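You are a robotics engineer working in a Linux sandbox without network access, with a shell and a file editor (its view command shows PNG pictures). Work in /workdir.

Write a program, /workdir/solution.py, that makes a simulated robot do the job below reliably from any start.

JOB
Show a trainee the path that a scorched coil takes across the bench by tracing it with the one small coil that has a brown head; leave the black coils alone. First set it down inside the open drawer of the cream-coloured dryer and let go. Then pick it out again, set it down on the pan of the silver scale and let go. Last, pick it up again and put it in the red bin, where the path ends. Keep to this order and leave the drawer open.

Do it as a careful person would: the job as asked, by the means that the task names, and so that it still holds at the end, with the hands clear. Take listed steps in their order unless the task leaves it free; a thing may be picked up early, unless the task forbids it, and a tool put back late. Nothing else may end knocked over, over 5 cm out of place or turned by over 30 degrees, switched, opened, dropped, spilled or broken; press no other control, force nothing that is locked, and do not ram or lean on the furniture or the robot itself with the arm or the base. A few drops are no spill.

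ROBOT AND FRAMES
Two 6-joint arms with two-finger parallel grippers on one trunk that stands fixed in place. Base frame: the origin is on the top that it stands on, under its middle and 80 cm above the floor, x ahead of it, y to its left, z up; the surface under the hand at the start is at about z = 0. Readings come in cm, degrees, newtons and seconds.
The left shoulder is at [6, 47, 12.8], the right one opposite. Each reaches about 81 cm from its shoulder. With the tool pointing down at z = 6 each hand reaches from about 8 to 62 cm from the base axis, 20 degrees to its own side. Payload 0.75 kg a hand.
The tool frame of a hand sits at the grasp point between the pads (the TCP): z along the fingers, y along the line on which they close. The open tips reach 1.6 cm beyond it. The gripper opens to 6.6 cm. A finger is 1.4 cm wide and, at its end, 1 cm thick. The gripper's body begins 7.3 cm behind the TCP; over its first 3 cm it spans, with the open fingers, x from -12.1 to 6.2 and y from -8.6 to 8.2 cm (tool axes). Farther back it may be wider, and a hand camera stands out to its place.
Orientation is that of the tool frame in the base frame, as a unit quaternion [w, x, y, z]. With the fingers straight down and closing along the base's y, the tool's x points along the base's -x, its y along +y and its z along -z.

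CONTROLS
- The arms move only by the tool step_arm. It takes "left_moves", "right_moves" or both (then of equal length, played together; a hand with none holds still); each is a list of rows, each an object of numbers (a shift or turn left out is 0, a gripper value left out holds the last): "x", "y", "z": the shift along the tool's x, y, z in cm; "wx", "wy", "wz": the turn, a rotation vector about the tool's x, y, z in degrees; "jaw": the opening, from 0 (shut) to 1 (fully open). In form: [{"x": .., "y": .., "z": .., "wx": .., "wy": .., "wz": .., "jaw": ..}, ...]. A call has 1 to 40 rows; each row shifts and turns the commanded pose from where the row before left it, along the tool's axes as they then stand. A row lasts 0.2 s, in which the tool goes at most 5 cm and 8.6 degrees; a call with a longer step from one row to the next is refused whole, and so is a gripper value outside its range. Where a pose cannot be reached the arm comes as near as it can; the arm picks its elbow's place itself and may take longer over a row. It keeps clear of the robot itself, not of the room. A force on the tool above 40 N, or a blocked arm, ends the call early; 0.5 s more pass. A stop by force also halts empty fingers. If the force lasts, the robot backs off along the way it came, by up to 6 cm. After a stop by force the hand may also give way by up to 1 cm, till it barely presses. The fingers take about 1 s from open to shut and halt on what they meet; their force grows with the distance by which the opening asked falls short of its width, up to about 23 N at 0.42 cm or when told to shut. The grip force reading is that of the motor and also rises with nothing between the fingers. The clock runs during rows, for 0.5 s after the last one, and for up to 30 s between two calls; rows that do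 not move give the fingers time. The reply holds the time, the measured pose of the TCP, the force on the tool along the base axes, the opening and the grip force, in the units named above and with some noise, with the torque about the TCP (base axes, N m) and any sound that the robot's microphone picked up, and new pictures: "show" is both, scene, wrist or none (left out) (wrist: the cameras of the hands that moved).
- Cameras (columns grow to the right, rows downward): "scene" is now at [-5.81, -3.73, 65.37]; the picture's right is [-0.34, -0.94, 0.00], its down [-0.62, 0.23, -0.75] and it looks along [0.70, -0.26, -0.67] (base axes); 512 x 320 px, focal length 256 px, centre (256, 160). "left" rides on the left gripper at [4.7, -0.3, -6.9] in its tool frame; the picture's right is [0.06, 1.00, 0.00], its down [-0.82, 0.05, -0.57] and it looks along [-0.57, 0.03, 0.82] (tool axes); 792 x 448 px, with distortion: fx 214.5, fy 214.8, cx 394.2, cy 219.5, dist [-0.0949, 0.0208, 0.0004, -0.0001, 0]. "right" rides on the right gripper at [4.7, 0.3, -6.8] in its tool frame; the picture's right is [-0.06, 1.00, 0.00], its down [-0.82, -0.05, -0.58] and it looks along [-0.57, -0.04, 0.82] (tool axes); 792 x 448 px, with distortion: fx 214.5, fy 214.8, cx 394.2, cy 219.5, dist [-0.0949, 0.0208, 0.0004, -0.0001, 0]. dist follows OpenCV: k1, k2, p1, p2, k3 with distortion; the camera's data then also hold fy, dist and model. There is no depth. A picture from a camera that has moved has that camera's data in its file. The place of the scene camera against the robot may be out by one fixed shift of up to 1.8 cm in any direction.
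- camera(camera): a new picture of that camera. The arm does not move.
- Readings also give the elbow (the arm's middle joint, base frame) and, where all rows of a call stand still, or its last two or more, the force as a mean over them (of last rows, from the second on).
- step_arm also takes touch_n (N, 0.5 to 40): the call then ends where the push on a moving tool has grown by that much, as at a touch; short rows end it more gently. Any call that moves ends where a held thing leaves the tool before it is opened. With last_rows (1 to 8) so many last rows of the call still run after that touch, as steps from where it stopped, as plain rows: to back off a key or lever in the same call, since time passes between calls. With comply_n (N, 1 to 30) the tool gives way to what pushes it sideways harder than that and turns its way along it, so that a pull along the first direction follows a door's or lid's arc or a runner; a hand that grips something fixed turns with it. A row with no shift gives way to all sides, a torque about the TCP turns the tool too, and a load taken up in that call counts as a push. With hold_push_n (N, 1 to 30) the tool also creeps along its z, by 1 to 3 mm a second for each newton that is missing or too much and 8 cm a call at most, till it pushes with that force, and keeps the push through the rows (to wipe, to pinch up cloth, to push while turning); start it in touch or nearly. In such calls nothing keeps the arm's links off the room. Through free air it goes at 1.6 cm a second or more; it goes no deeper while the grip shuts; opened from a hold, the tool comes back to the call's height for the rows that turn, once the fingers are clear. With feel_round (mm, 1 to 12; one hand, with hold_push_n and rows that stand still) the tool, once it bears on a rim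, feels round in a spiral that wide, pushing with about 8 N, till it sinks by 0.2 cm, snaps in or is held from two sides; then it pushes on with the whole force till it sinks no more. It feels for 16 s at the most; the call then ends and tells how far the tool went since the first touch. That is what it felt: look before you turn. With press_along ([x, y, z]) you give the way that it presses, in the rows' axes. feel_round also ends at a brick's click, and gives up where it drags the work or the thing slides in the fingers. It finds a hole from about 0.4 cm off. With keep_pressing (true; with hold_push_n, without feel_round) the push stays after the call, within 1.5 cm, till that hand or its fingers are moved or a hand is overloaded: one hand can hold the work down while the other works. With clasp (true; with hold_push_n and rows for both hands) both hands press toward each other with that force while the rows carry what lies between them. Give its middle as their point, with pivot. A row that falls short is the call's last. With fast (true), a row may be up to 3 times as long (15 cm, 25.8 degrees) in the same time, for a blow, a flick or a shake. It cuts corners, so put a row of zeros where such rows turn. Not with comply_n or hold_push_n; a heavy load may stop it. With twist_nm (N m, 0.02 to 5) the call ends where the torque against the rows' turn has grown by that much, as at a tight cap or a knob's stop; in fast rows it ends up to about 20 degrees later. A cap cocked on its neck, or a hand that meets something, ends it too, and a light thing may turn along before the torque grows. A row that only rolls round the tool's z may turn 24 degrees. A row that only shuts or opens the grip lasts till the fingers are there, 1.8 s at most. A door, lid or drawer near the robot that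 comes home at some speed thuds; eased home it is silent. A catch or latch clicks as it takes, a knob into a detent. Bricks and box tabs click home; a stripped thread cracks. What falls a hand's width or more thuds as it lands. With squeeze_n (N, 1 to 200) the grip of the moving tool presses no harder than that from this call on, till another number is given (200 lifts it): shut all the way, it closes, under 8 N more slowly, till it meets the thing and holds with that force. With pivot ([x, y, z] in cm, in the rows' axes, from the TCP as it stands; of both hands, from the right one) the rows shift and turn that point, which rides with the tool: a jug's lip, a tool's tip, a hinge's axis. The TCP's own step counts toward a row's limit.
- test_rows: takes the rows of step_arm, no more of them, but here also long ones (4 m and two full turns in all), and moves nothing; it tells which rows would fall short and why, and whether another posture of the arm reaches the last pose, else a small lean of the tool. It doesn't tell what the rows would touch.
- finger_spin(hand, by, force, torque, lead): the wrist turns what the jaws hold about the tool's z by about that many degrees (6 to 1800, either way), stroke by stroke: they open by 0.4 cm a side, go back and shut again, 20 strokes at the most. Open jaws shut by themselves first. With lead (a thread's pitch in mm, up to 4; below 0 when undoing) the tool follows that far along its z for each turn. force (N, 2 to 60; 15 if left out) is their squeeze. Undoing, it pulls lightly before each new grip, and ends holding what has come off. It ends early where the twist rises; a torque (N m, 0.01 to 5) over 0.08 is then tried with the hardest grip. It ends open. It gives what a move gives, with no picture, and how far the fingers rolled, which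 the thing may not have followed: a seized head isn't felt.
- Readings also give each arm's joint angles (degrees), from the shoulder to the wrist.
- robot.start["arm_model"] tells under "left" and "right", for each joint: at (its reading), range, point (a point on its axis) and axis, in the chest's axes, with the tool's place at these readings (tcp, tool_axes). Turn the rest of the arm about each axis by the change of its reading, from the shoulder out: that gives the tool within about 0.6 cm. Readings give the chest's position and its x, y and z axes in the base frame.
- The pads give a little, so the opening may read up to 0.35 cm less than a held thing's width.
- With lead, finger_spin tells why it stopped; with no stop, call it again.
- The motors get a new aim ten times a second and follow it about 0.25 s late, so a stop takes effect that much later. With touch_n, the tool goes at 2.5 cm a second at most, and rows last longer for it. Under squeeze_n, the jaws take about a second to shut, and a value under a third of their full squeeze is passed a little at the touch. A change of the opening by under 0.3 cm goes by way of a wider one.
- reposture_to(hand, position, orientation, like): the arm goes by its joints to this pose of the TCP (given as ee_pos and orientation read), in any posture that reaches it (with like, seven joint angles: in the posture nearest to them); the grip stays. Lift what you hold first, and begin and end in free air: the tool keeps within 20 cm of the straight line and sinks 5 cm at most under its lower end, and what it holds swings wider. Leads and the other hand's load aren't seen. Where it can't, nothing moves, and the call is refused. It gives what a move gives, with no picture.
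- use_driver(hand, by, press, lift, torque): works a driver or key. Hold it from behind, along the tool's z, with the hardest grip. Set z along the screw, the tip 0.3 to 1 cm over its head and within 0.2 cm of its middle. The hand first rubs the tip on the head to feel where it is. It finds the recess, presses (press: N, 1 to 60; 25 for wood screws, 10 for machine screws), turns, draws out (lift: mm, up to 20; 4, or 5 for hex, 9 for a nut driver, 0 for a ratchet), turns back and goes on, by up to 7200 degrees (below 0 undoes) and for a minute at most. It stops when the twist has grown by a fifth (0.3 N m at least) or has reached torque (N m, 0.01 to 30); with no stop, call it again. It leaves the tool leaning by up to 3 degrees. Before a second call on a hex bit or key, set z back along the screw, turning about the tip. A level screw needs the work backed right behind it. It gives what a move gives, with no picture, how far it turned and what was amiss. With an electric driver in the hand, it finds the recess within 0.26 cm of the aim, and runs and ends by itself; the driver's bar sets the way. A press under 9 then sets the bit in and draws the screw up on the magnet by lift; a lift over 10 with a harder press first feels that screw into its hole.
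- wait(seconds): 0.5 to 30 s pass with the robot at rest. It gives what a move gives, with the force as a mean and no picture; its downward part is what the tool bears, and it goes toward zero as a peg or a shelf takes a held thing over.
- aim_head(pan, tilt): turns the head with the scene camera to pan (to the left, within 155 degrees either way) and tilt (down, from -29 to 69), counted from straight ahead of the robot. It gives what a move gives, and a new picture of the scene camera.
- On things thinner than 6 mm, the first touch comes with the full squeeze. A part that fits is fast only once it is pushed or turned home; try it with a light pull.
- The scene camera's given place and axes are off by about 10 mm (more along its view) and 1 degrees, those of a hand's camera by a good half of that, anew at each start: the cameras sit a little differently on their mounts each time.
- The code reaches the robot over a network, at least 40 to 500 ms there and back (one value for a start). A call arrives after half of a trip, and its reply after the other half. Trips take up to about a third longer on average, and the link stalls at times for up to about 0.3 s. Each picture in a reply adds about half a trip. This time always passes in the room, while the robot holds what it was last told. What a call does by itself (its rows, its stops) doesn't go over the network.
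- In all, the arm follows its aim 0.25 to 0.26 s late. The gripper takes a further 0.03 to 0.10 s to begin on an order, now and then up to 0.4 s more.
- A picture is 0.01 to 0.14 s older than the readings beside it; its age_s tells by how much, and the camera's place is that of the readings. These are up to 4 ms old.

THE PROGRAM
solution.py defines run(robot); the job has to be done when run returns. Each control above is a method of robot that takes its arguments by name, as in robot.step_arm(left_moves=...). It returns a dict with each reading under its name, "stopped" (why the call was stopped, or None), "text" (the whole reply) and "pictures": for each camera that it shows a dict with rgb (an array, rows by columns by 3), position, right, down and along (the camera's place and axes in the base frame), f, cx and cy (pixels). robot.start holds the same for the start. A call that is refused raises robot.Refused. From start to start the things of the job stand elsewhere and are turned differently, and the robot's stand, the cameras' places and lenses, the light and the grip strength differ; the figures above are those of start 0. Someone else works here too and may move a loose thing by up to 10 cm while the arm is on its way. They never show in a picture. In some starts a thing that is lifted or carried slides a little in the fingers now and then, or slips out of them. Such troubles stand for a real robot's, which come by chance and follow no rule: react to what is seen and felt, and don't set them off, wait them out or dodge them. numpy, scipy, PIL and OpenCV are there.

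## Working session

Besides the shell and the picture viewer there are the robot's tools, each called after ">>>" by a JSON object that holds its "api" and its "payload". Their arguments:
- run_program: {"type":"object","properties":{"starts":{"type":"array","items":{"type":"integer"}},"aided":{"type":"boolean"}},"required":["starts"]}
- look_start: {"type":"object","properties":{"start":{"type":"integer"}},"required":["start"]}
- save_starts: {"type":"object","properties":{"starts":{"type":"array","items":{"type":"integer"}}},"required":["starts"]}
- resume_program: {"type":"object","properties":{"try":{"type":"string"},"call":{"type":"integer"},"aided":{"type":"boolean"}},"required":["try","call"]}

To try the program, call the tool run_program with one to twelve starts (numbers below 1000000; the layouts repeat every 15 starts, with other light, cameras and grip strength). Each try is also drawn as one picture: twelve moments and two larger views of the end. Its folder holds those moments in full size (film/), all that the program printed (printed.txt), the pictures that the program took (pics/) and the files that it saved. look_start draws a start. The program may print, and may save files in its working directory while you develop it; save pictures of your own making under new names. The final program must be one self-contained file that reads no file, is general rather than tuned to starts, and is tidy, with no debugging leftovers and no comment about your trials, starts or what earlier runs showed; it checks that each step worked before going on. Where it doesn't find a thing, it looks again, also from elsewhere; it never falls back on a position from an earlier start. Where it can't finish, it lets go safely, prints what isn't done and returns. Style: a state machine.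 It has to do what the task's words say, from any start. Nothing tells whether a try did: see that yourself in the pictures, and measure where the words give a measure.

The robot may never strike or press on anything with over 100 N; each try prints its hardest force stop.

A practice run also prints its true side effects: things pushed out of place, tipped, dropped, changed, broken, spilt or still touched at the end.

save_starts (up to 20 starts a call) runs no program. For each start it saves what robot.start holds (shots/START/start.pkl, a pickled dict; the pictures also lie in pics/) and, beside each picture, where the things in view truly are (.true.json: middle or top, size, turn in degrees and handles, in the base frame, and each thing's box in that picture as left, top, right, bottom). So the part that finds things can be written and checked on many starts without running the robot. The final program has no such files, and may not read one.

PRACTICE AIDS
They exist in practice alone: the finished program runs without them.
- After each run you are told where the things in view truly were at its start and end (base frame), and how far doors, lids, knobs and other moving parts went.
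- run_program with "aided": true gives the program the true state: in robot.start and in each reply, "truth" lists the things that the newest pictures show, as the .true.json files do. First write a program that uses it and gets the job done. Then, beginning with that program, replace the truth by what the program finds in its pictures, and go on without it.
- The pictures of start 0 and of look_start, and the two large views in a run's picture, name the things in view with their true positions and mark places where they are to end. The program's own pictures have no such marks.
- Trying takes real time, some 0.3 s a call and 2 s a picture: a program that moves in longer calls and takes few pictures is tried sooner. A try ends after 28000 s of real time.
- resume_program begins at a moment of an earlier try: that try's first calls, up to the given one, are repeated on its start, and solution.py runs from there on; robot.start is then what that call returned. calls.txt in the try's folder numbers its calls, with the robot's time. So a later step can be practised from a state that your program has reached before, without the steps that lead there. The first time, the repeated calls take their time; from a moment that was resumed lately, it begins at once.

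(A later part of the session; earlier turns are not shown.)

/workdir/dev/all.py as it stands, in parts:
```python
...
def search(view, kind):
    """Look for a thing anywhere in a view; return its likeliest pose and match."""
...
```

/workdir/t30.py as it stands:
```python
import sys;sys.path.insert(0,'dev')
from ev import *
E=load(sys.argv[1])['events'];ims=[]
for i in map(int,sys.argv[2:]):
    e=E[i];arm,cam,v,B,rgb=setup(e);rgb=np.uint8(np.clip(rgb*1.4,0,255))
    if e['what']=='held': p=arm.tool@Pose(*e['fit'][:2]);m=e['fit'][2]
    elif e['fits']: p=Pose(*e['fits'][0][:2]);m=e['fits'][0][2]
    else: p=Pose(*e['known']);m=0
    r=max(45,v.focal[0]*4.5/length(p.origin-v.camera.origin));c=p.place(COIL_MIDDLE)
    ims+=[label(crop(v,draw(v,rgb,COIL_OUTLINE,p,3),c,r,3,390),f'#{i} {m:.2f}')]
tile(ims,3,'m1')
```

View /workdir/pics/m1.png

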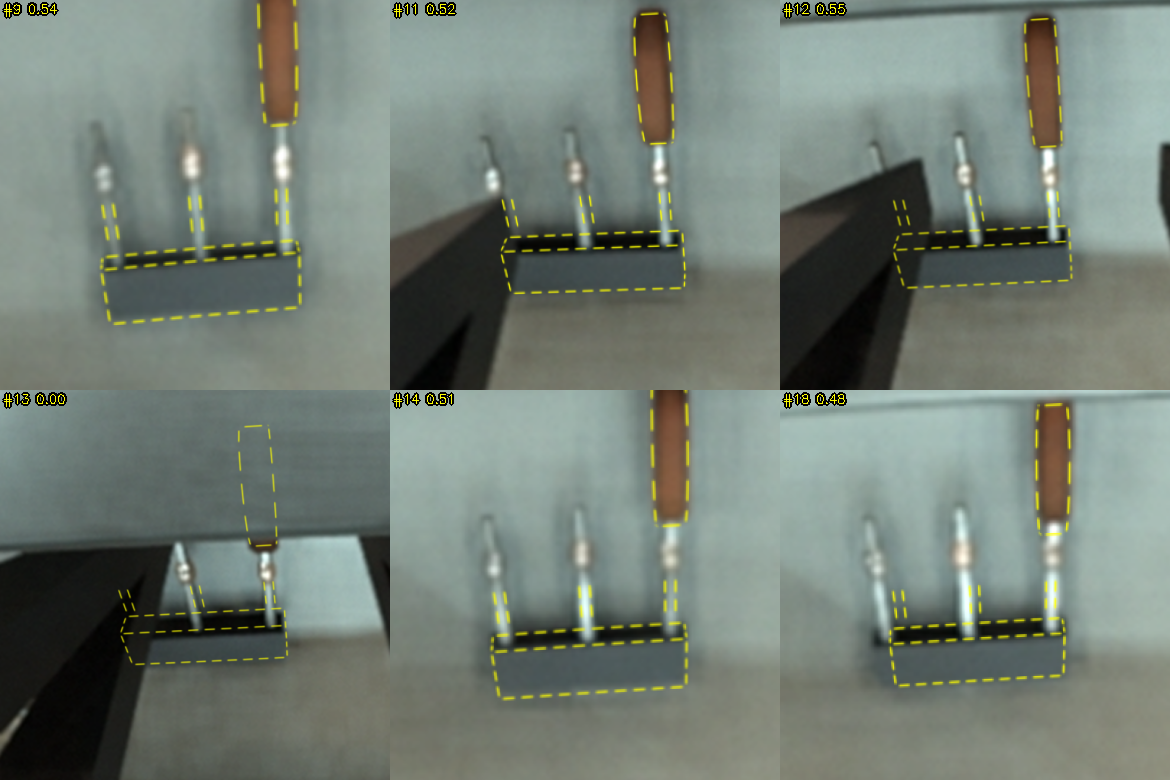

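```bash
cd /workdir && awk '/== find_coil leg 1 t 189/{p=1} p' runs/010_start31/trace.txt | sed 's/^ *//' | grep -v -e '^step' -e vantage -e '^search [a-z]' | cut -c1-200 | head -60; echo; awk '/== set_down leg 2/{p=1} p' runs/010_start4/trace.txt | sed 's/^ *//' | grep -v -e vantage -e held -e locate | cut -c1-150 | head -36
```

```text
== find_coil leg 1 t 189.2 call 74 stance [ 34.4  32.9  12.3  -3.8  -1.9 -22.5] op 3.23 TRUE [30.1, -27.0, 2.5] -60.0 84
hold 0.6 3.8 cost 0.0 [ 34.6  34.9   8.   -3.8  -1.7 -24.9] -> 0.0 tilt 0 [ 34.4  34.9   7.6  -4.   -1.7 -24.9]
search_coil #19 ['0.50'] [ 30.7 -29.5   0.9] yaw -62 tilt 87 [ 31.6 -26.9   0.8] TRUE [30.1, -27.0, 2.5] -60.0 84
== check leg 1 t 194.2 call 76 stance [ 38.9  30.4  18.8  -8.1  -3.8 -21.3] op 3.23 TRUE [30.1, -27.0, 2.5] -60.0 84
locate #20 scale 0.44 sup 0.54 [ 34.5 -25.5  -0.4] yaw -0 tilt 1 lean [-0.2 -0.6  0. ] was [ 34.2 -25.4  -0.4] yaw 0 tilt 0 offsets [ 1.  -1.1  0.7 -1.3 -0.7]
== approach leg 2 t 194.2 call 76 stance [ 38.9  30.4  18.8  -8.   -3.9 -21.4] op 3.23 TRUE [30.1, -27.0, 2.5] -60.0 84
hold 0.6 3.8 cost 122.8 [35.2 30.4  1.9 -7.2  0.6  5. ] -> 7.7 tilt 84 [65.8 41.2  2.5  6.8 -0.6  5. ]
== find_coil leg 2 t 200.9 call 77 stance [ 39.4  29.   25.4  -8.7  -4.2 -21.3] op 3.23 TRUE [30.1, -27.0, 2.5] -60.0 84
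hold 0.6 3.8 cost 122.8 [35.2 30.4  1.9 -7.2  0.6  5. ] -> 7.7 tilt 84 [65.8 41.2  2.5  6.8 -0.6  5. ]
search_coil #21 ['0.70', '0.35', '0.34'] [ 30.2 -30.    2.3] yaw -61 tilt 86 [ 31.  -27.3   2.1] TRUE [30.1, -27.0, 2.5] -60.0 84
== check leg 2 t 205.6 call 79 stance [37.3 35.6 16.5 -9.2  0.7  4.8] op 3.23 TRUE [30.1, -27.0, 2.5] -60.0 84
== approach leg 2 t 205.6 call 79 stance [37.3 35.6 16.5 -9.2  0.7  4.8] op 3.23 TRUE [30.1, -27.0, 2.5] -60.0 84
hold 0.6 3.8 cost 0.6 [35.1 29.6  3.7 -6.2  0.5  5. ] -> 7.7 tilt 84 [65.8 41.2  2.5  6.8 -0.6  5. ]
search_coil #22 ['0.54'] [ 30.1 -30.1   2.4] yaw -61 tilt 86 [ 30.8 -27.4   2.2] TRUE [30.1, -27.0, 2.5] -60.0 84
search_coil #23 ['0.55'] [ 30.2 -30.    2.4] yaw -60 tilt 86 [ 30.9 -27.4   2.2] TRUE [30.1, -27.0, 2.5] -60.0 84
search_coil #24 ['0.51'] [ 30.2 -29.9   2.4] yaw -61 tilt 88 [ 31.  -27.3   2.2] TRUE [30.1, -27.0, 2.5] -60.0 84
== recover leg 2 t 225.6 call 89 stance [35.4 30.   4.4 -5.6 -3.4  1.4] op 3.77 TRUE [30.1, -26.8, 2.5] -61.0 92
== find_coil leg 2 t 229.9 call 92 stance [35.6 30.  15.5 -5.8 -3.4  3.3] op 3.8 TRUE [30.1, -26.9, 2.5] -60.0 84
hold 0.6 3.8 cost 0.6 [35.2 29.7  3.7 -6.2  0.5  5. ] -> 7.7 tilt 84 [65.8 41.2  2.5  6.8 -0.6  5. ]
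search_coil #25 ['0.71'] [ 30.1 -30.3   2.6] yaw -60 tilt 85 [ 30.9 -27.7   2.5] TRUE [30.1, -26.9, 2.5] -60.0 84
== check leg 2 t 234.7 call 94 stance [37.7 35.1 18.1 -8.4  0.5  5. ] op 3.8 TRUE [30.1, -26.9, 2.5] -60.0 84
== approach leg 2 t 234.7 call 94 stance [37.7 35.1 18.1 -8.4  0.5  5. ] op 3.8 TRUE [30.1, -26.9, 2.5] -60.0 84
hold 0.6 3.8 cost 3.1 [34.5 29.7  3.6 -4.1  1.4 19.9] -> 7.4 tilt 84 [ 62.8  41.5   2.4  39.9 -12.8  15.3]
search_coil #26 ['0.62'] [ 30.1 -30.1   2.5] yaw -60 tilt 87 [ 30.8 -27.5   2.3] TRUE [30.1, -26.9, 2.5] -60.0 84
search_coil #27 ['0.56'] [ 30.1 -30.1   2.9] yaw -59 tilt 85 [ 30.8 -27.4   2.6] TRUE [30.1, -26.9, 2.5] -60.0 84
search_coil #28 ['0.50'] [ 30.2 -30.    3.1] yaw -60 tilt 84 [ 30.9 -27.3   2.8] TRUE [30.1, -26.9, 2.5] -60.0 84
== grasp leg 2 t 256.1 call 104 stance [35.3 30.1  4.6 -4.6 -0.6 20. ] op 3.78 TRUE [30.0, -26.9, 2.5] -60.0 96
search_coil #29 []   TRUE [30.0, -26.9, 2.5] -60.0 96
== find_coil leg 2 t 260.3 call 106 stance [35.2 30.6  8.7 -5.3 -0.9 23.5] op 3.83 TRUE [30.4, -27.0, 2.5] -57.0 84
hold 0.6 3.8 cost 0.6 [35.1 29.7  3.7 -4.8  0.4  5. ] -> 7.7 tilt 84 [65.8 41.2  2.5  6.8 -0.6  5. ]
search_coil #30 ['0.70', '0.37'] [ 30.5 -30.6   2.9] yaw -56 tilt 86 [ 31.1 -27.8   2.8] TRUE [30.4, -27.0, 2.5] -57.0 84
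== check leg 2 t 264.5 call 108 stance [37.4 35.1 17.  -7.1  0.7  7. ] op 3.83 TRUE [30.4, -27.0, 2.5] -57.0 84
== approach leg 2 t 264.5 call 108 stance [37.4 35.1 17.  -7.1  0.7  7. ] op 3.83 TRUE [30.4, -27.0, 2.5] -57.0 84
hold 0.6 3.8 cost 4.2 [ 33.8  29.1   3.6  -0.1  -0.  -25. ] -> 5.0 tilt 0 [ 69.   44.4   6.4 123.7 -49.4 -32.9]
search_coil #31 []   TRUE [30.4, -27.0, 2.5] -57.0 84
== find_coil leg 2 t 280.0 call 114 stance [ 33.5  24.   16.   -0.    0.7 -25.5] op 3.83 TRUE [30.4, -27.0, 2.5] -57.0 84
hold 0.6 3.8 cost 2.3 [ 33.8  29.1   3.6  -0.1  -0.  -25. ] -> 5.0 tilt 0 [ 69.   44.4   6.4 123.7 -49.4 -32.9]
search_coil #32 ['0.55'] [ 30.6 -30.4   2.4] yaw -57 tilt 86 [ 31.2 -27.6   2.2] TRUE [30.4, -27.0, 2.5] -57.0 84
== check leg 2 t 284.5 call 116 stance [ 38.   26.5  17.3  -4.4  -2.  -24.8] op 3.83 TRUE [30.4, -27.0, 2.5] -57.0 84
== approach leg 2 t 284.5 call 116 stance [ 38.   26.5  17.3  -4.4  -2.  -24.8] op 3.83 TRUE [30.4, -27.0, 2.5] -57.0 84
hold 0.6 3.8 cost 6.9 [34.1 29.8  3.7 -1.   0.2 10. ] -> 7.6 tilt 84 [65.9 41.3  2.5  6.8 -1.2  9.9]
search_coil #33 ['0.55'] [ 30.6 -30.2   2.5] yaw -57 tilt 86 [ 31.2 -27.5   2.3] TRUE [30.4, -27.0, 2.5] -57.0 84
search_coil #34 ['0.55'] [ 30.6 -30.2   2.6] yaw -57 tilt 87 [ 31.2 -27.5   2.4] TRUE [30.4, -27.0, 2.5] -57.0 84
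search_coil #35 ['0.54'] [ 30.5 -30.2   3.3] yaw -56 tilt 82 [ 31.  -27.4   3. ] TRUE [30.4, -27.0, 2.5] -57.0 84
== grasp leg 2 t 306.2 call 125 stance [34.6 29.9  4.2 -0.6 -1.6 11.9] op 3.83 TRUE [30.4, -27.0, 2.5] -57.0 84
search_coil #36 ['0.49'] [ 30.6 -30.    2.6] yaw -57 tilt 87 [ 31.2 -27.3   2.4] TRUE [30.4, -27.0, 2.5] -57.0 84
== carry leg 2 t 313.5 call 128 stance [34.3 29.7  8.1 -0.6 -1.9 13.7] op 0.59 TRUE [30.3, -27.3, 6.4] -57.0 83
held #37 0.29 [-0.2 -0.   1.3] was [-0.3  0.   1.5] turn [0.  1.3 0.4] now [19.1 -3.5 20.1] yaw 47 tilt 82 old [19.  -3.5 19.9] yaw 48 tilt 84 TRUE [16.0, -3.2, 19.5] 48.0 82
locate #38 red bin 0.75 sup 0.74 [23.7 -8.   0.6] yaw 58 tilt 2 lean [-0.3  1.6  0. ] was [23.2 -7.3  0.2] yaw 58 tilt 0 offsets [ 1.1 -1.2  0.5 -1.3 -0.7]
== set_down leg 2 t 321.4 call 130 stance [ 73.4  45.4  21.4  64.3 -12.9   7. ] op 0.59 TRUE [16.0, -3.2, 19.5] 48.0 82
held #39 0.29 [-0.  -0.1  1.1] was [-0.3  0.   1.5] turn [-0.   2.8  0.2] now [ 25.8 -10.6   7.1] yaw 29 tilt 80 old [ 25.7 -10.5   6.6] yaw 29 tilt 83 TRUE [22.7, -9.6, 6.3] 29.0 81
locate #40 red bin 0.51 sup 0.65 [23.4 -7.8  0.2] yaw 59 tilt 6 lean [-3.8  4.4  0. ] was [23.4 -8.   0.6] yaw 58 tilt 0 offsets [ 0.1 -1.4  1.1 -1.1 -1.7]
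== find_coil leg 2 t 365.2 call 158 stance [ 63.   41.7   7.6  55.9 -12.5   8.4] op 3.17 TRUE [22.6, -9.2, 1.1] 28.0 84
hold 0.6 2.4 cost 5.6 [62.1 42.   2.3 56.9 -4.2  2.7] -> 7.7 tilt 84 [65.3 40.6  2.5  8.7 -0.8  4.9]
search_coil #41 ['0.37', '0.34'] [ 25.6 -10.8   1.6] yaw 28 tilt 83 [ 22.9 -10.    1.5] TRUE [22.6, -9.2, 1.1] 28.0 84
search_coil #42 ['0.38'] [ 26.9 -11.    1. ] yaw 27 tilt 81 [ 24.3 -10.1   0.8] TRUE [22.6, -9.2, 1.1] 28.0 84
== park leg 2 t 380.1 call 164 stance [ 79.1  38.8  14.1  99.7 -30.1  -4.6] op 3.17 TRUE [22.6, -9.2, 1.1] 28.0 84
== survey leg 2 t 391.9 call 165 stance [-24.9  35.5  41.1   0.2   0.3 -43. ] op 3.17 TRUE [22.6, -9.2, 1.1] 28.0 84
search_coil #43 ['0.55', '0.32'] [ 26.6 -10.2   0.9] yaw 30 tilt 84 [24.  -9.4  0.6] 
search_coil #43 ['0.58'] [26.  -9.6  1. ] yaw 31 tilt 84 [23.3 -8.9  0.8] 

== set_down leg 2 t 227.9 call 89 stance [ 82.4  54.4  18.7  30.8  15.8 -27.1] op 0.6 TRUE [14.9, 7.9, 15.5] -157.0 1
step n=6 t 232.2 at [6.93, 16.13, 17.76] err [0.22, -0.23, -0.94] rot [-1.2 -0.6  0.1] F [-3.4, -31.4, -9.9] op 0.6  
step n=3 t 233.6 at [6.99, 16.22, 11.18] err [0.28, -0.14, -1.72] rot [-2.1 -0.8  0.1] F [2.5, 19.0, 4.0] op 0.6  
step n=1 t 234.5 at [6.97, 16.21, 11.14] err [0.26, -0.15, -1.76] rot [-2.1 -0.8  0.1] F [2.2, 17.1, 4.1] op 0.6  
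step n=1 t 237.6 at [6.62, 15.84, 8.91] err [0.12, -0.24, -3.14] rot [-3.4 -0.8  0.2] F [2.2, 28.9, -0.9] op 0.6  
step n=1 t 238.5 at [6.54, 15.93, 10.2] err [-0.1, -0.24, -3.23] rot [-3.3 -0.5  0.2] F [3.4, 22.0, -1.2] op 0.6  
step n=2 t 239.6 at [6.78, 16.0, 9.22] err [-0.08, -0.16, -2.1] rot [-2.2 -0.4  0.2] F [1.6, 20.1, 2.5] op 0.6  
step n=4 t 241.1 at [6.79, 15.87, 8.92] err [-0.07, -0.29, -2.25] rot [-2.2 -0.4  0.2] F [1.3, 20.6, 1.1] op 0.6  
step n=4 t 242.7 at [6.8, 15.86, 8.93] err [-0.06, -0.3, -2.09] rot [-2.2 -0.4  0.2] F [1.8, 10.1, -0.2] op 0.6  
step n=4 t 244.2 at [6.83, 15.88, 8.85] err [-0.03, -0.28, -2.02] rot [-2.2 -0.4  0.2] F [1.4, 19.3, 1.4] op 0.6  
step n=4 t 245.7 at [6.84, 15.93, 8.86] err [-0.02, -0.23, -1.86] rot [-2.  -0.4  0.2] F [-0.1, 11.9, 0.4] op 0.6  
step n=4 t 247.2 at [6.85, 15.91, 8.85] err [-0.01, -0.25, -1.72] rot [-2.  -0.5  0.1] F [1.3, 15.0, 2.0] op 0.6  
step n=6 t 249.1 at [6.85, 16.14, 15.51] err [-0.01, -0.02, -3.06] rot [-3.2 -0.3  0.2] F [-0.7, -6.6, -9.0] op 0.6  
== carry leg 2 t 249.1 call 101 stance [ 89.2  63.1  15.5  23.   12.6 -29.3] op 0.6 TRUE [8.5, 17.2, 12.4] -158.0 1
step n=6 t 251.5 at [12.37, 7.73, 17.65] err [0.02, 0.23, -2.15] rot [-2.2 -0.1  0.4] F [3.5, 20.8, 2.3] op 0.6  
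step n=1 t 252.4 at [12.39, 7.66, 17.58] err [0.04, 0.16, -2.22] rot [-2.2 -0.2  0.4] F [3.2, 20.9, 2.0] op 0.6  
== set_down leg 2 t 252.4 call 103 stance [ 83.3  55.   17.6  29.4  15.3 -25.6] op 0.6 TRUE [14.1, 8.6, 14.4] -157.0 2
step n=6 t 257.4 at [6.88, 15.98, 16.93] err [0.28, -0.34, -0.65] rot [-1.1 -0.5  0. ] F [-3.0, -29.8, -9.3] op 0.6  
step n=3 t 258.7 at [6.93, 16.13, 12.06] err [0.33, -0.19, -0.62] rot [-1.  -0.8 -0. ] F [1.2, 9.4, 5.2] op 0.6  
step n=1 t 259.6 at [6.92, 16.11, 11.97] err [0.32, -0.21, -0.71] rot [-1.  -0.8 -0. ] F [0.6, -1.5, 2.9] op 0.6  
step n=2 t 263.2 at [6.53, 15.99, 9.38] err [0.07, -0.22, -1.54] rot [-1.7 -0.8 -0.1] F [1.2, 16.9, 3.0] op 0.6  
step n=1 t 264.1 at [6.68, 15.96, 9.34] err [-0.03, -0.26, -2.42] rot [-2.4 -0.8  0. ] F [-0.1, 6.3, -3.1] op 0.6  
step n=1 t 265.0 at [6.78, 15.95, 8.46] err [-0.03, -0.31, -1.97] rot [-2.5 -0.7  0.4] F [2.3, 20.2, 2.3] op 0.6  
step n=4 t 266.5 at [6.79, 15.93, 8.28] err [-0.02, -0.33, -2.0] rot [-2.5 -0.7  0.4] F [2.2, 20.6, 0.9] op 0.6  
step n=4 t 268.0 at [6.81, 15.96, 8.29] err [-0.0, -0.3, -1.84] rot [-2.2 -0.7  0.4] F [1.4, 12.5, 1.6] op 0.6  
step n=4 t 269.5 at [6.82, 15.96, 8.29] err [0.01, -0.3, -1.69] rot [-2.2 -0.7  0.4] F [0.4, 7.9, 1.2] op 0.6  
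step n=4 t 271.0 at [6.86, 16.04, 8.34] err [0.05, -0.22, -1.49] rot [-2.  -0.8  0.2] F [0.4, 6.8, 0.5] op 0.6  
step n=4 t 272.5 at [6.86, 16.06, 8.34] err [0.05, -0.2, -1.34] rot [-1.9 -0.7  0.3] F [0.1, 6.0, 1.8] op 0.6  
step n=6 t 274.4 at [6.78, 16.21, 14.48] err [-0.03, -0.05, -3.2] rot [-3.3 -0.5  0.3] F [-0.6, -6.9, -9.1] op 0.6  
== carry leg 2 t 274.4 call 115 stance [ 89.3  63.2  14.5  23.   12.7 -28.3] op 0.6 TRUE [8.4, 17.2, 11.3] -158.0 0
step n=6 t 276.8 at [12.27, 7.99, 17.59] err [-0.07, 0.44, -2.13] rot [-2.5 -0.3  0. ] F [4.1, 21.8, 2.9] op 0.6  
step n=1 t 277.7 at [12.29, 7.96, 17.58] err [-0.05, 0.41, -2.14] rot [-2.6 -0.4  0.1] F [2.7, 17.3, 0.3] op 0.6  
== set_down leg 2 t 277.7 call 117 stance [ 83.5  55.3  17.6  28.6  14.7 -25.1] op 0.6 TRUE [14.0, 8.8, 14.4] -158.0 2
step n=6 t 282.7 at [6.75, 15.98, 16.79] err [0.13, -0.22, -0.79] rot [-1.3 -0.6 -0.1] F [-2.4, -29.7, -8.7] op 0.6  
step n=3 t 284.0 at [6.79, 16.09, 12.01] err [0.17, -0.11, -0.58] rot [-1.2 -0.6  0.1] F [1.8, 10.8, 6.1] op 0.6  
step n=1 t 284.9 at [6.77, 16.05, 11.95] err [0.15, -0.15, -0.64] rot [-1.2 -0.6  0.1] F [1.3, 9.2, 5.5] op 0.6  
```

```bash
cd /workdir && awk '/search_coil #23/{p=1} /search_coil #25/{p=0} p' runs/010_start31/trace.txt | sed 's/^ *//' | cut -c1-170;  awk '/search_coil #27/{p=1} /search_coil #30/{p=0} p' runs/010_start31/trace.txt | sed 's/^ *//' | cut -c1-170; python t30.py 010_start31 24 28 29 31 41 42
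```

```text
search_coil #23 ['0.55'] [ 30.2 -30.    2.4] yaw -60 tilt 86 [ 30.9 -27.4   2.2] TRUE [30.1, -27.0, 2.5] -60.0 84
step n=3 t 220.0 at [30.25, -29.86, 6.05] err [0.1, 0.02, 0.52] rot [ 0.7 -0.7 -0.1] F [3.3, 0.9, 7.8] op 3.78  
step n=1 t 220.9 at [30.06, -29.98, 5.16] err [-0.07, -0.1, 0.27] rot [ 0.5 -0.6 -0.3] F [-4.9, -3.6, 2.2] op 3.78  
step n=1 t 221.7 at [30.06, -29.98, 5.13] err [-0.07, -0.1, 0.24] rot [ 0.5 -0.5 -0.3] F [-4.5, -3.9, 2.4] op 3.78  
search_coil #24 ['0.51'] [ 30.2 -29.9   2.4] yaw -61 tilt 88 [ 31.  -27.3   2.2] TRUE [30.1, -27.0, 2.5] -60.0 84
step n=2 t 224.6 at [30.37, -29.71, 4.33] err [0.15, 0.04, 1.19] rot [ 0.6 -0.4  0.7] F [-0.6, -2.7, 31.9] op 3.73  
step n=1 t 225.6 at [30.42, -29.66, 4.37] err [0.42, 0.24, 2.17] rot [ 1.2 -0.9  1.6] F [-5.3, -2.8, 0.6] op 3.77 stopped in row 1 (right hand): the force on the tool pas
== recover leg 2 t 225.6 call 89 stance [35.4 30.   4.4 -5.6 -3.4  1.4] op 3.77 TRUE [30.1, -26.8, 2.5] -61.0 92
step n=4 t 226.9 at [30.4, -29.67, 4.41] err [-0.02, -0.01, 0.04] rot [-0.1  0.1 -0. ] F [-5.1, -3.3, 0.8] op 3.77  
step n=4 t 228.3 at [30.17, -29.85, 8.46] err [-0.25, -0.19, -0.91] rot [-1.1  1.6 -0.2] F [-1.0, -0.8, -9.7] op 3.8  
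step n=5 t 229.9 at [30.44, -29.52, 15.48] err [-0.03, -0.19, -0.88] rot [-1.1  1.6 -0.3] F [1.2, -0.6, -8.9] op 3.8  
== find_coil leg 2 t 229.9 call 92 stance [35.6 30.  15.5 -5.8 -3.4  3.3] op 3.8 TRUE [30.1, -26.9, 2.5] -60.0 84
hold 0.6 3.8 cost 0.6 [35.2 29.7  3.7 -6.2  0.5  5. ] -> 7.7 tilt 84 [65.8 41.2  2.5  6.8 -0.6  5. ]
vantage [37.5 35.1 18.2 -8.4  0.7  4.9]
step n=2 t 233.8 at [33.65, -25.63, 18.08] err [-0.24, -0.01, -0.12] rot [-0.3 -0.3  0.3] F [-11.1, -7.0, -5.6] op 3.8  
step n=1 t 234.7 at [33.77, -25.54, 18.14] err [-0.12, 0.08, -0.06] rot [-0.2 -0.1  0.3] F [-11.7, -9.3, -6.9] op 3.8  
search_coil #27 ['0.56'] [ 30.1 -30.1   2.9] yaw -59 tilt 85 [ 30.8 -27.4   2.6] TRUE [30.1, -26.9, 2.5] -60.0 84
step n=2 t 250.3 at [30.93, -29.48, 6.01] err [0.25, 0.07, 0.43] rot [ 0.2 -0.3 -0.3] F [3.3, 0.8, 5.6] op 3.8  
step n=1 t 251.1 at [30.91, -29.44, 5.72] err [0.24, 0.11, 0.44] rot [ 0.3 -0.7 -0.6] F [2.0, 1.3, 6.1] op 3.8  
step n=1 t 251.9 at [30.85, -29.45, 5.66] err [0.18, 0.1, 0.38] rot [ 0.3 -0.6 -0.6] F [2.0, 1.7, 5.4] op 3.8  
search_coil #28 ['0.50'] [ 30.2 -30.    3.1] yaw -60 tilt 84 [ 30.9 -27.3   2.8] TRUE [30.1, -26.9, 2.5] -60.0 84
step n=2 t 255.3 at [30.59, -29.58, 4.63] err [0.29, 0.3, 0.99] rot [ 0.8 -0.7  0.2] F [4.0, 2.7, 20.1] op 3.8  
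step n=1 t 256.1 at [30.59, -29.57, 4.58] err [0.4, 0.5, 1.56] rot [ 1.4 -1.   1. ] F [8.0, 5.3, 35.4] op 3.78  
== grasp leg 2 t 256.1 call 104 stance [35.3 30.1  4.6 -4.6 -0.6 20. ] op 3.78 TRUE [30.0, -26.9, 2.5] -60.0 96
step n=1 t 256.9 at [30.58, -29.57, 4.55] err [0.39, 0.5, 1.53] rot [ 1.4 -1.   1. ] F [6.7, 5.1, 34.2] op 3.78  
search_coil #29 []   TRUE [30.0, -26.9, 2.5] -60.0 96
step n=5 t 260.3 at [31.0, -29.39, 8.7] err [-0.28, -0.14, -1.08] rot [-1.1  1.6  0.2] F [-2.2, -1.6, -9.4] op 3.83  
== find_coil leg 2 t 260.3 call 106 stance [35.2 30.6  8.7 -5.3 -0.9 23.5] op 3.83 TRUE [30.4, -27.0, 2.5] -57.0 84
hold 0.6 3.8 cost 0.6 [35.1 29.7  3.7 -4.8  0.4  5. ] -> 7.7 tilt 84 [65.8 41.2  2.5  6.8 -0.6  5. ]
vantage [37.6 35.1 18.2 -7.2  0.6  5. ]
step n=4 t 263.7 at [33.9, -25.69, 16.9] err [0.06, -0.09, -1.3] rot [-1.3  1.7 -0. ] F [0.0, -0.6, -9.2] op 3.83  
step n=1 t 264.5 at [33.92, -25.66, 16.96] err [0.08, -0.06, -1.24] rot [-1.2  1.6 -0. ] F [-0.1, -0.8, -7.9] op 3.83  
```

View /workdir/pics/m1.png

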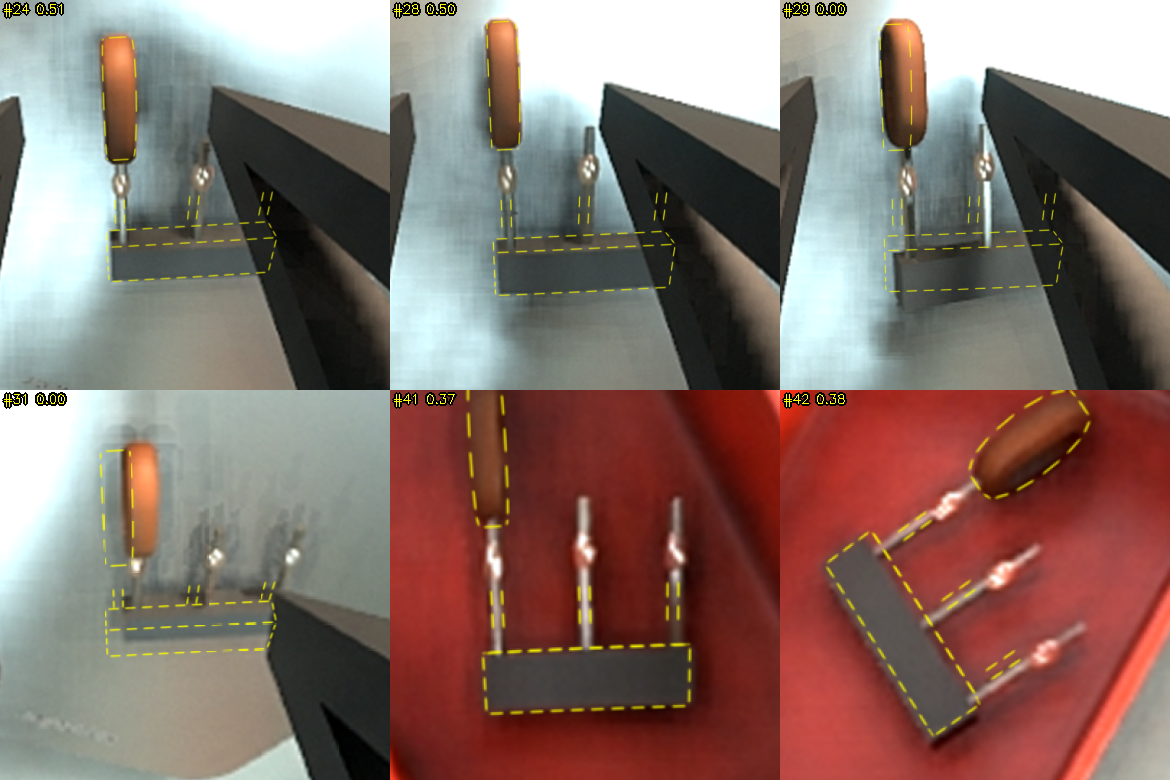

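```bash
cd /workdir && python - <<'E'
import re,glob
for s in(0,4,6,11,12,33,35,13):
    L=open(f'runs/010_start{s}/trace.txt').read().split('\n');cur=[];leg=None
    for l in L:
        m=re.search(r'step n=(\d+) t \S+ at \[(.*?)\] err \[(.*?)\] .* F \[(.*?)\] op (\S+)',l)
        if l.startswith('== set_down'): cur=[];leg=l.split()[3]
        elif l.startswith('=='):
            if leg and leg!='0' and cur: print(s,leg,' '.join(cur))
            leg=None
        elif m and leg and m[1]=='4': cur.append(f"{float(m[3].split(',')[2]):.2f}/{float(m[4].split(',')[2]):.0f}")
E
```

```text
0 1 0.34/6 0.34/4 0.39/5 0.20/5 0.31/4 0.32/3 0.32/4 0.36/5 0.28/5 0.39/9 0.58/8
0 2 0.27/5 0.02/4 0.14/5 0.18/4 0.21/4 0.16/5 0.24/4 0.13/6 0.25/5 0.39/10
4 1 0.39/6 0.41/6 0.33/5 0.36/7 0.40/7 0.31/7 0.31/6 0.39/6 0.45/9 0.60/11
4 2 -2.25/1 -2.09/-0 -2.02/1 -1.86/0 -1.72/2
4 2 -2.00/1 -1.84/2 -1.69/1 -1.49/0 -1.34/2
4 2 -2.13/1 -2.16/2 -2.18/1 -2.01/1 -1.85/1
6 1 0.45/5 0.46/6 0.38/4 0.31/2 0.31/5 0.40/6 0.38/4 0.36/5 0.35/7 0.49/8
6 2 -1.42/2 -1.24/1 -1.09/1 -1.05/3 -1.01/3 -0.87/6
11 1 0.50/7 0.50/7 0.50/6 0.48/7 0.47/6 0.45/4 0.47/6 0.47/5 0.44/5 0.48/5 0.48/7 0.60/8
11 2 -2.12/0 -1.93/2 -1.95/1 -1.91/2 -1.76/2 -1.60/2
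12 1 2.48/7 2.39/8 2.35/8 2.37/7 2.39/7 2.35/8 2.50/9 2.64/13
12 2 2.16/5 2.16/6 2.17/6 2.18/6 2.11/6 2.05/5 2.05/5 2.07/5 2.16/8 2.31/8
33 1 0.45/4 0.56/6 0.49/6 0.49/6 0.55/7 0.52/6 0.59/8 0.73/10
33 2 -1.26/3 -1.11/5 -0.98/6 -0.83/7 -0.69/8
35 1 0.42/6 0.42/7 0.41/6 0.35/6 0.39/5 0.27/6 0.34/5 0.37/4 0.36/5 0.33/5 0.38/6 0.52/9
35 2 0.19/6 0.16/5 0.18/5 0.22/8 0.22/6 0.22/6 0.16/6 0.22/5 0.20/6 0.34/9
13 1 0.53/6 0.53/6 0.48/7 0.52/7 0.48/7 0.58/9 0.71/10
13 2 0.23/5 0.19/6 0.21/6 0.26/6 0.24/6 0.09/5 0.17/4 0.22/5 0.17/6 0.31/6 0.42/10
```

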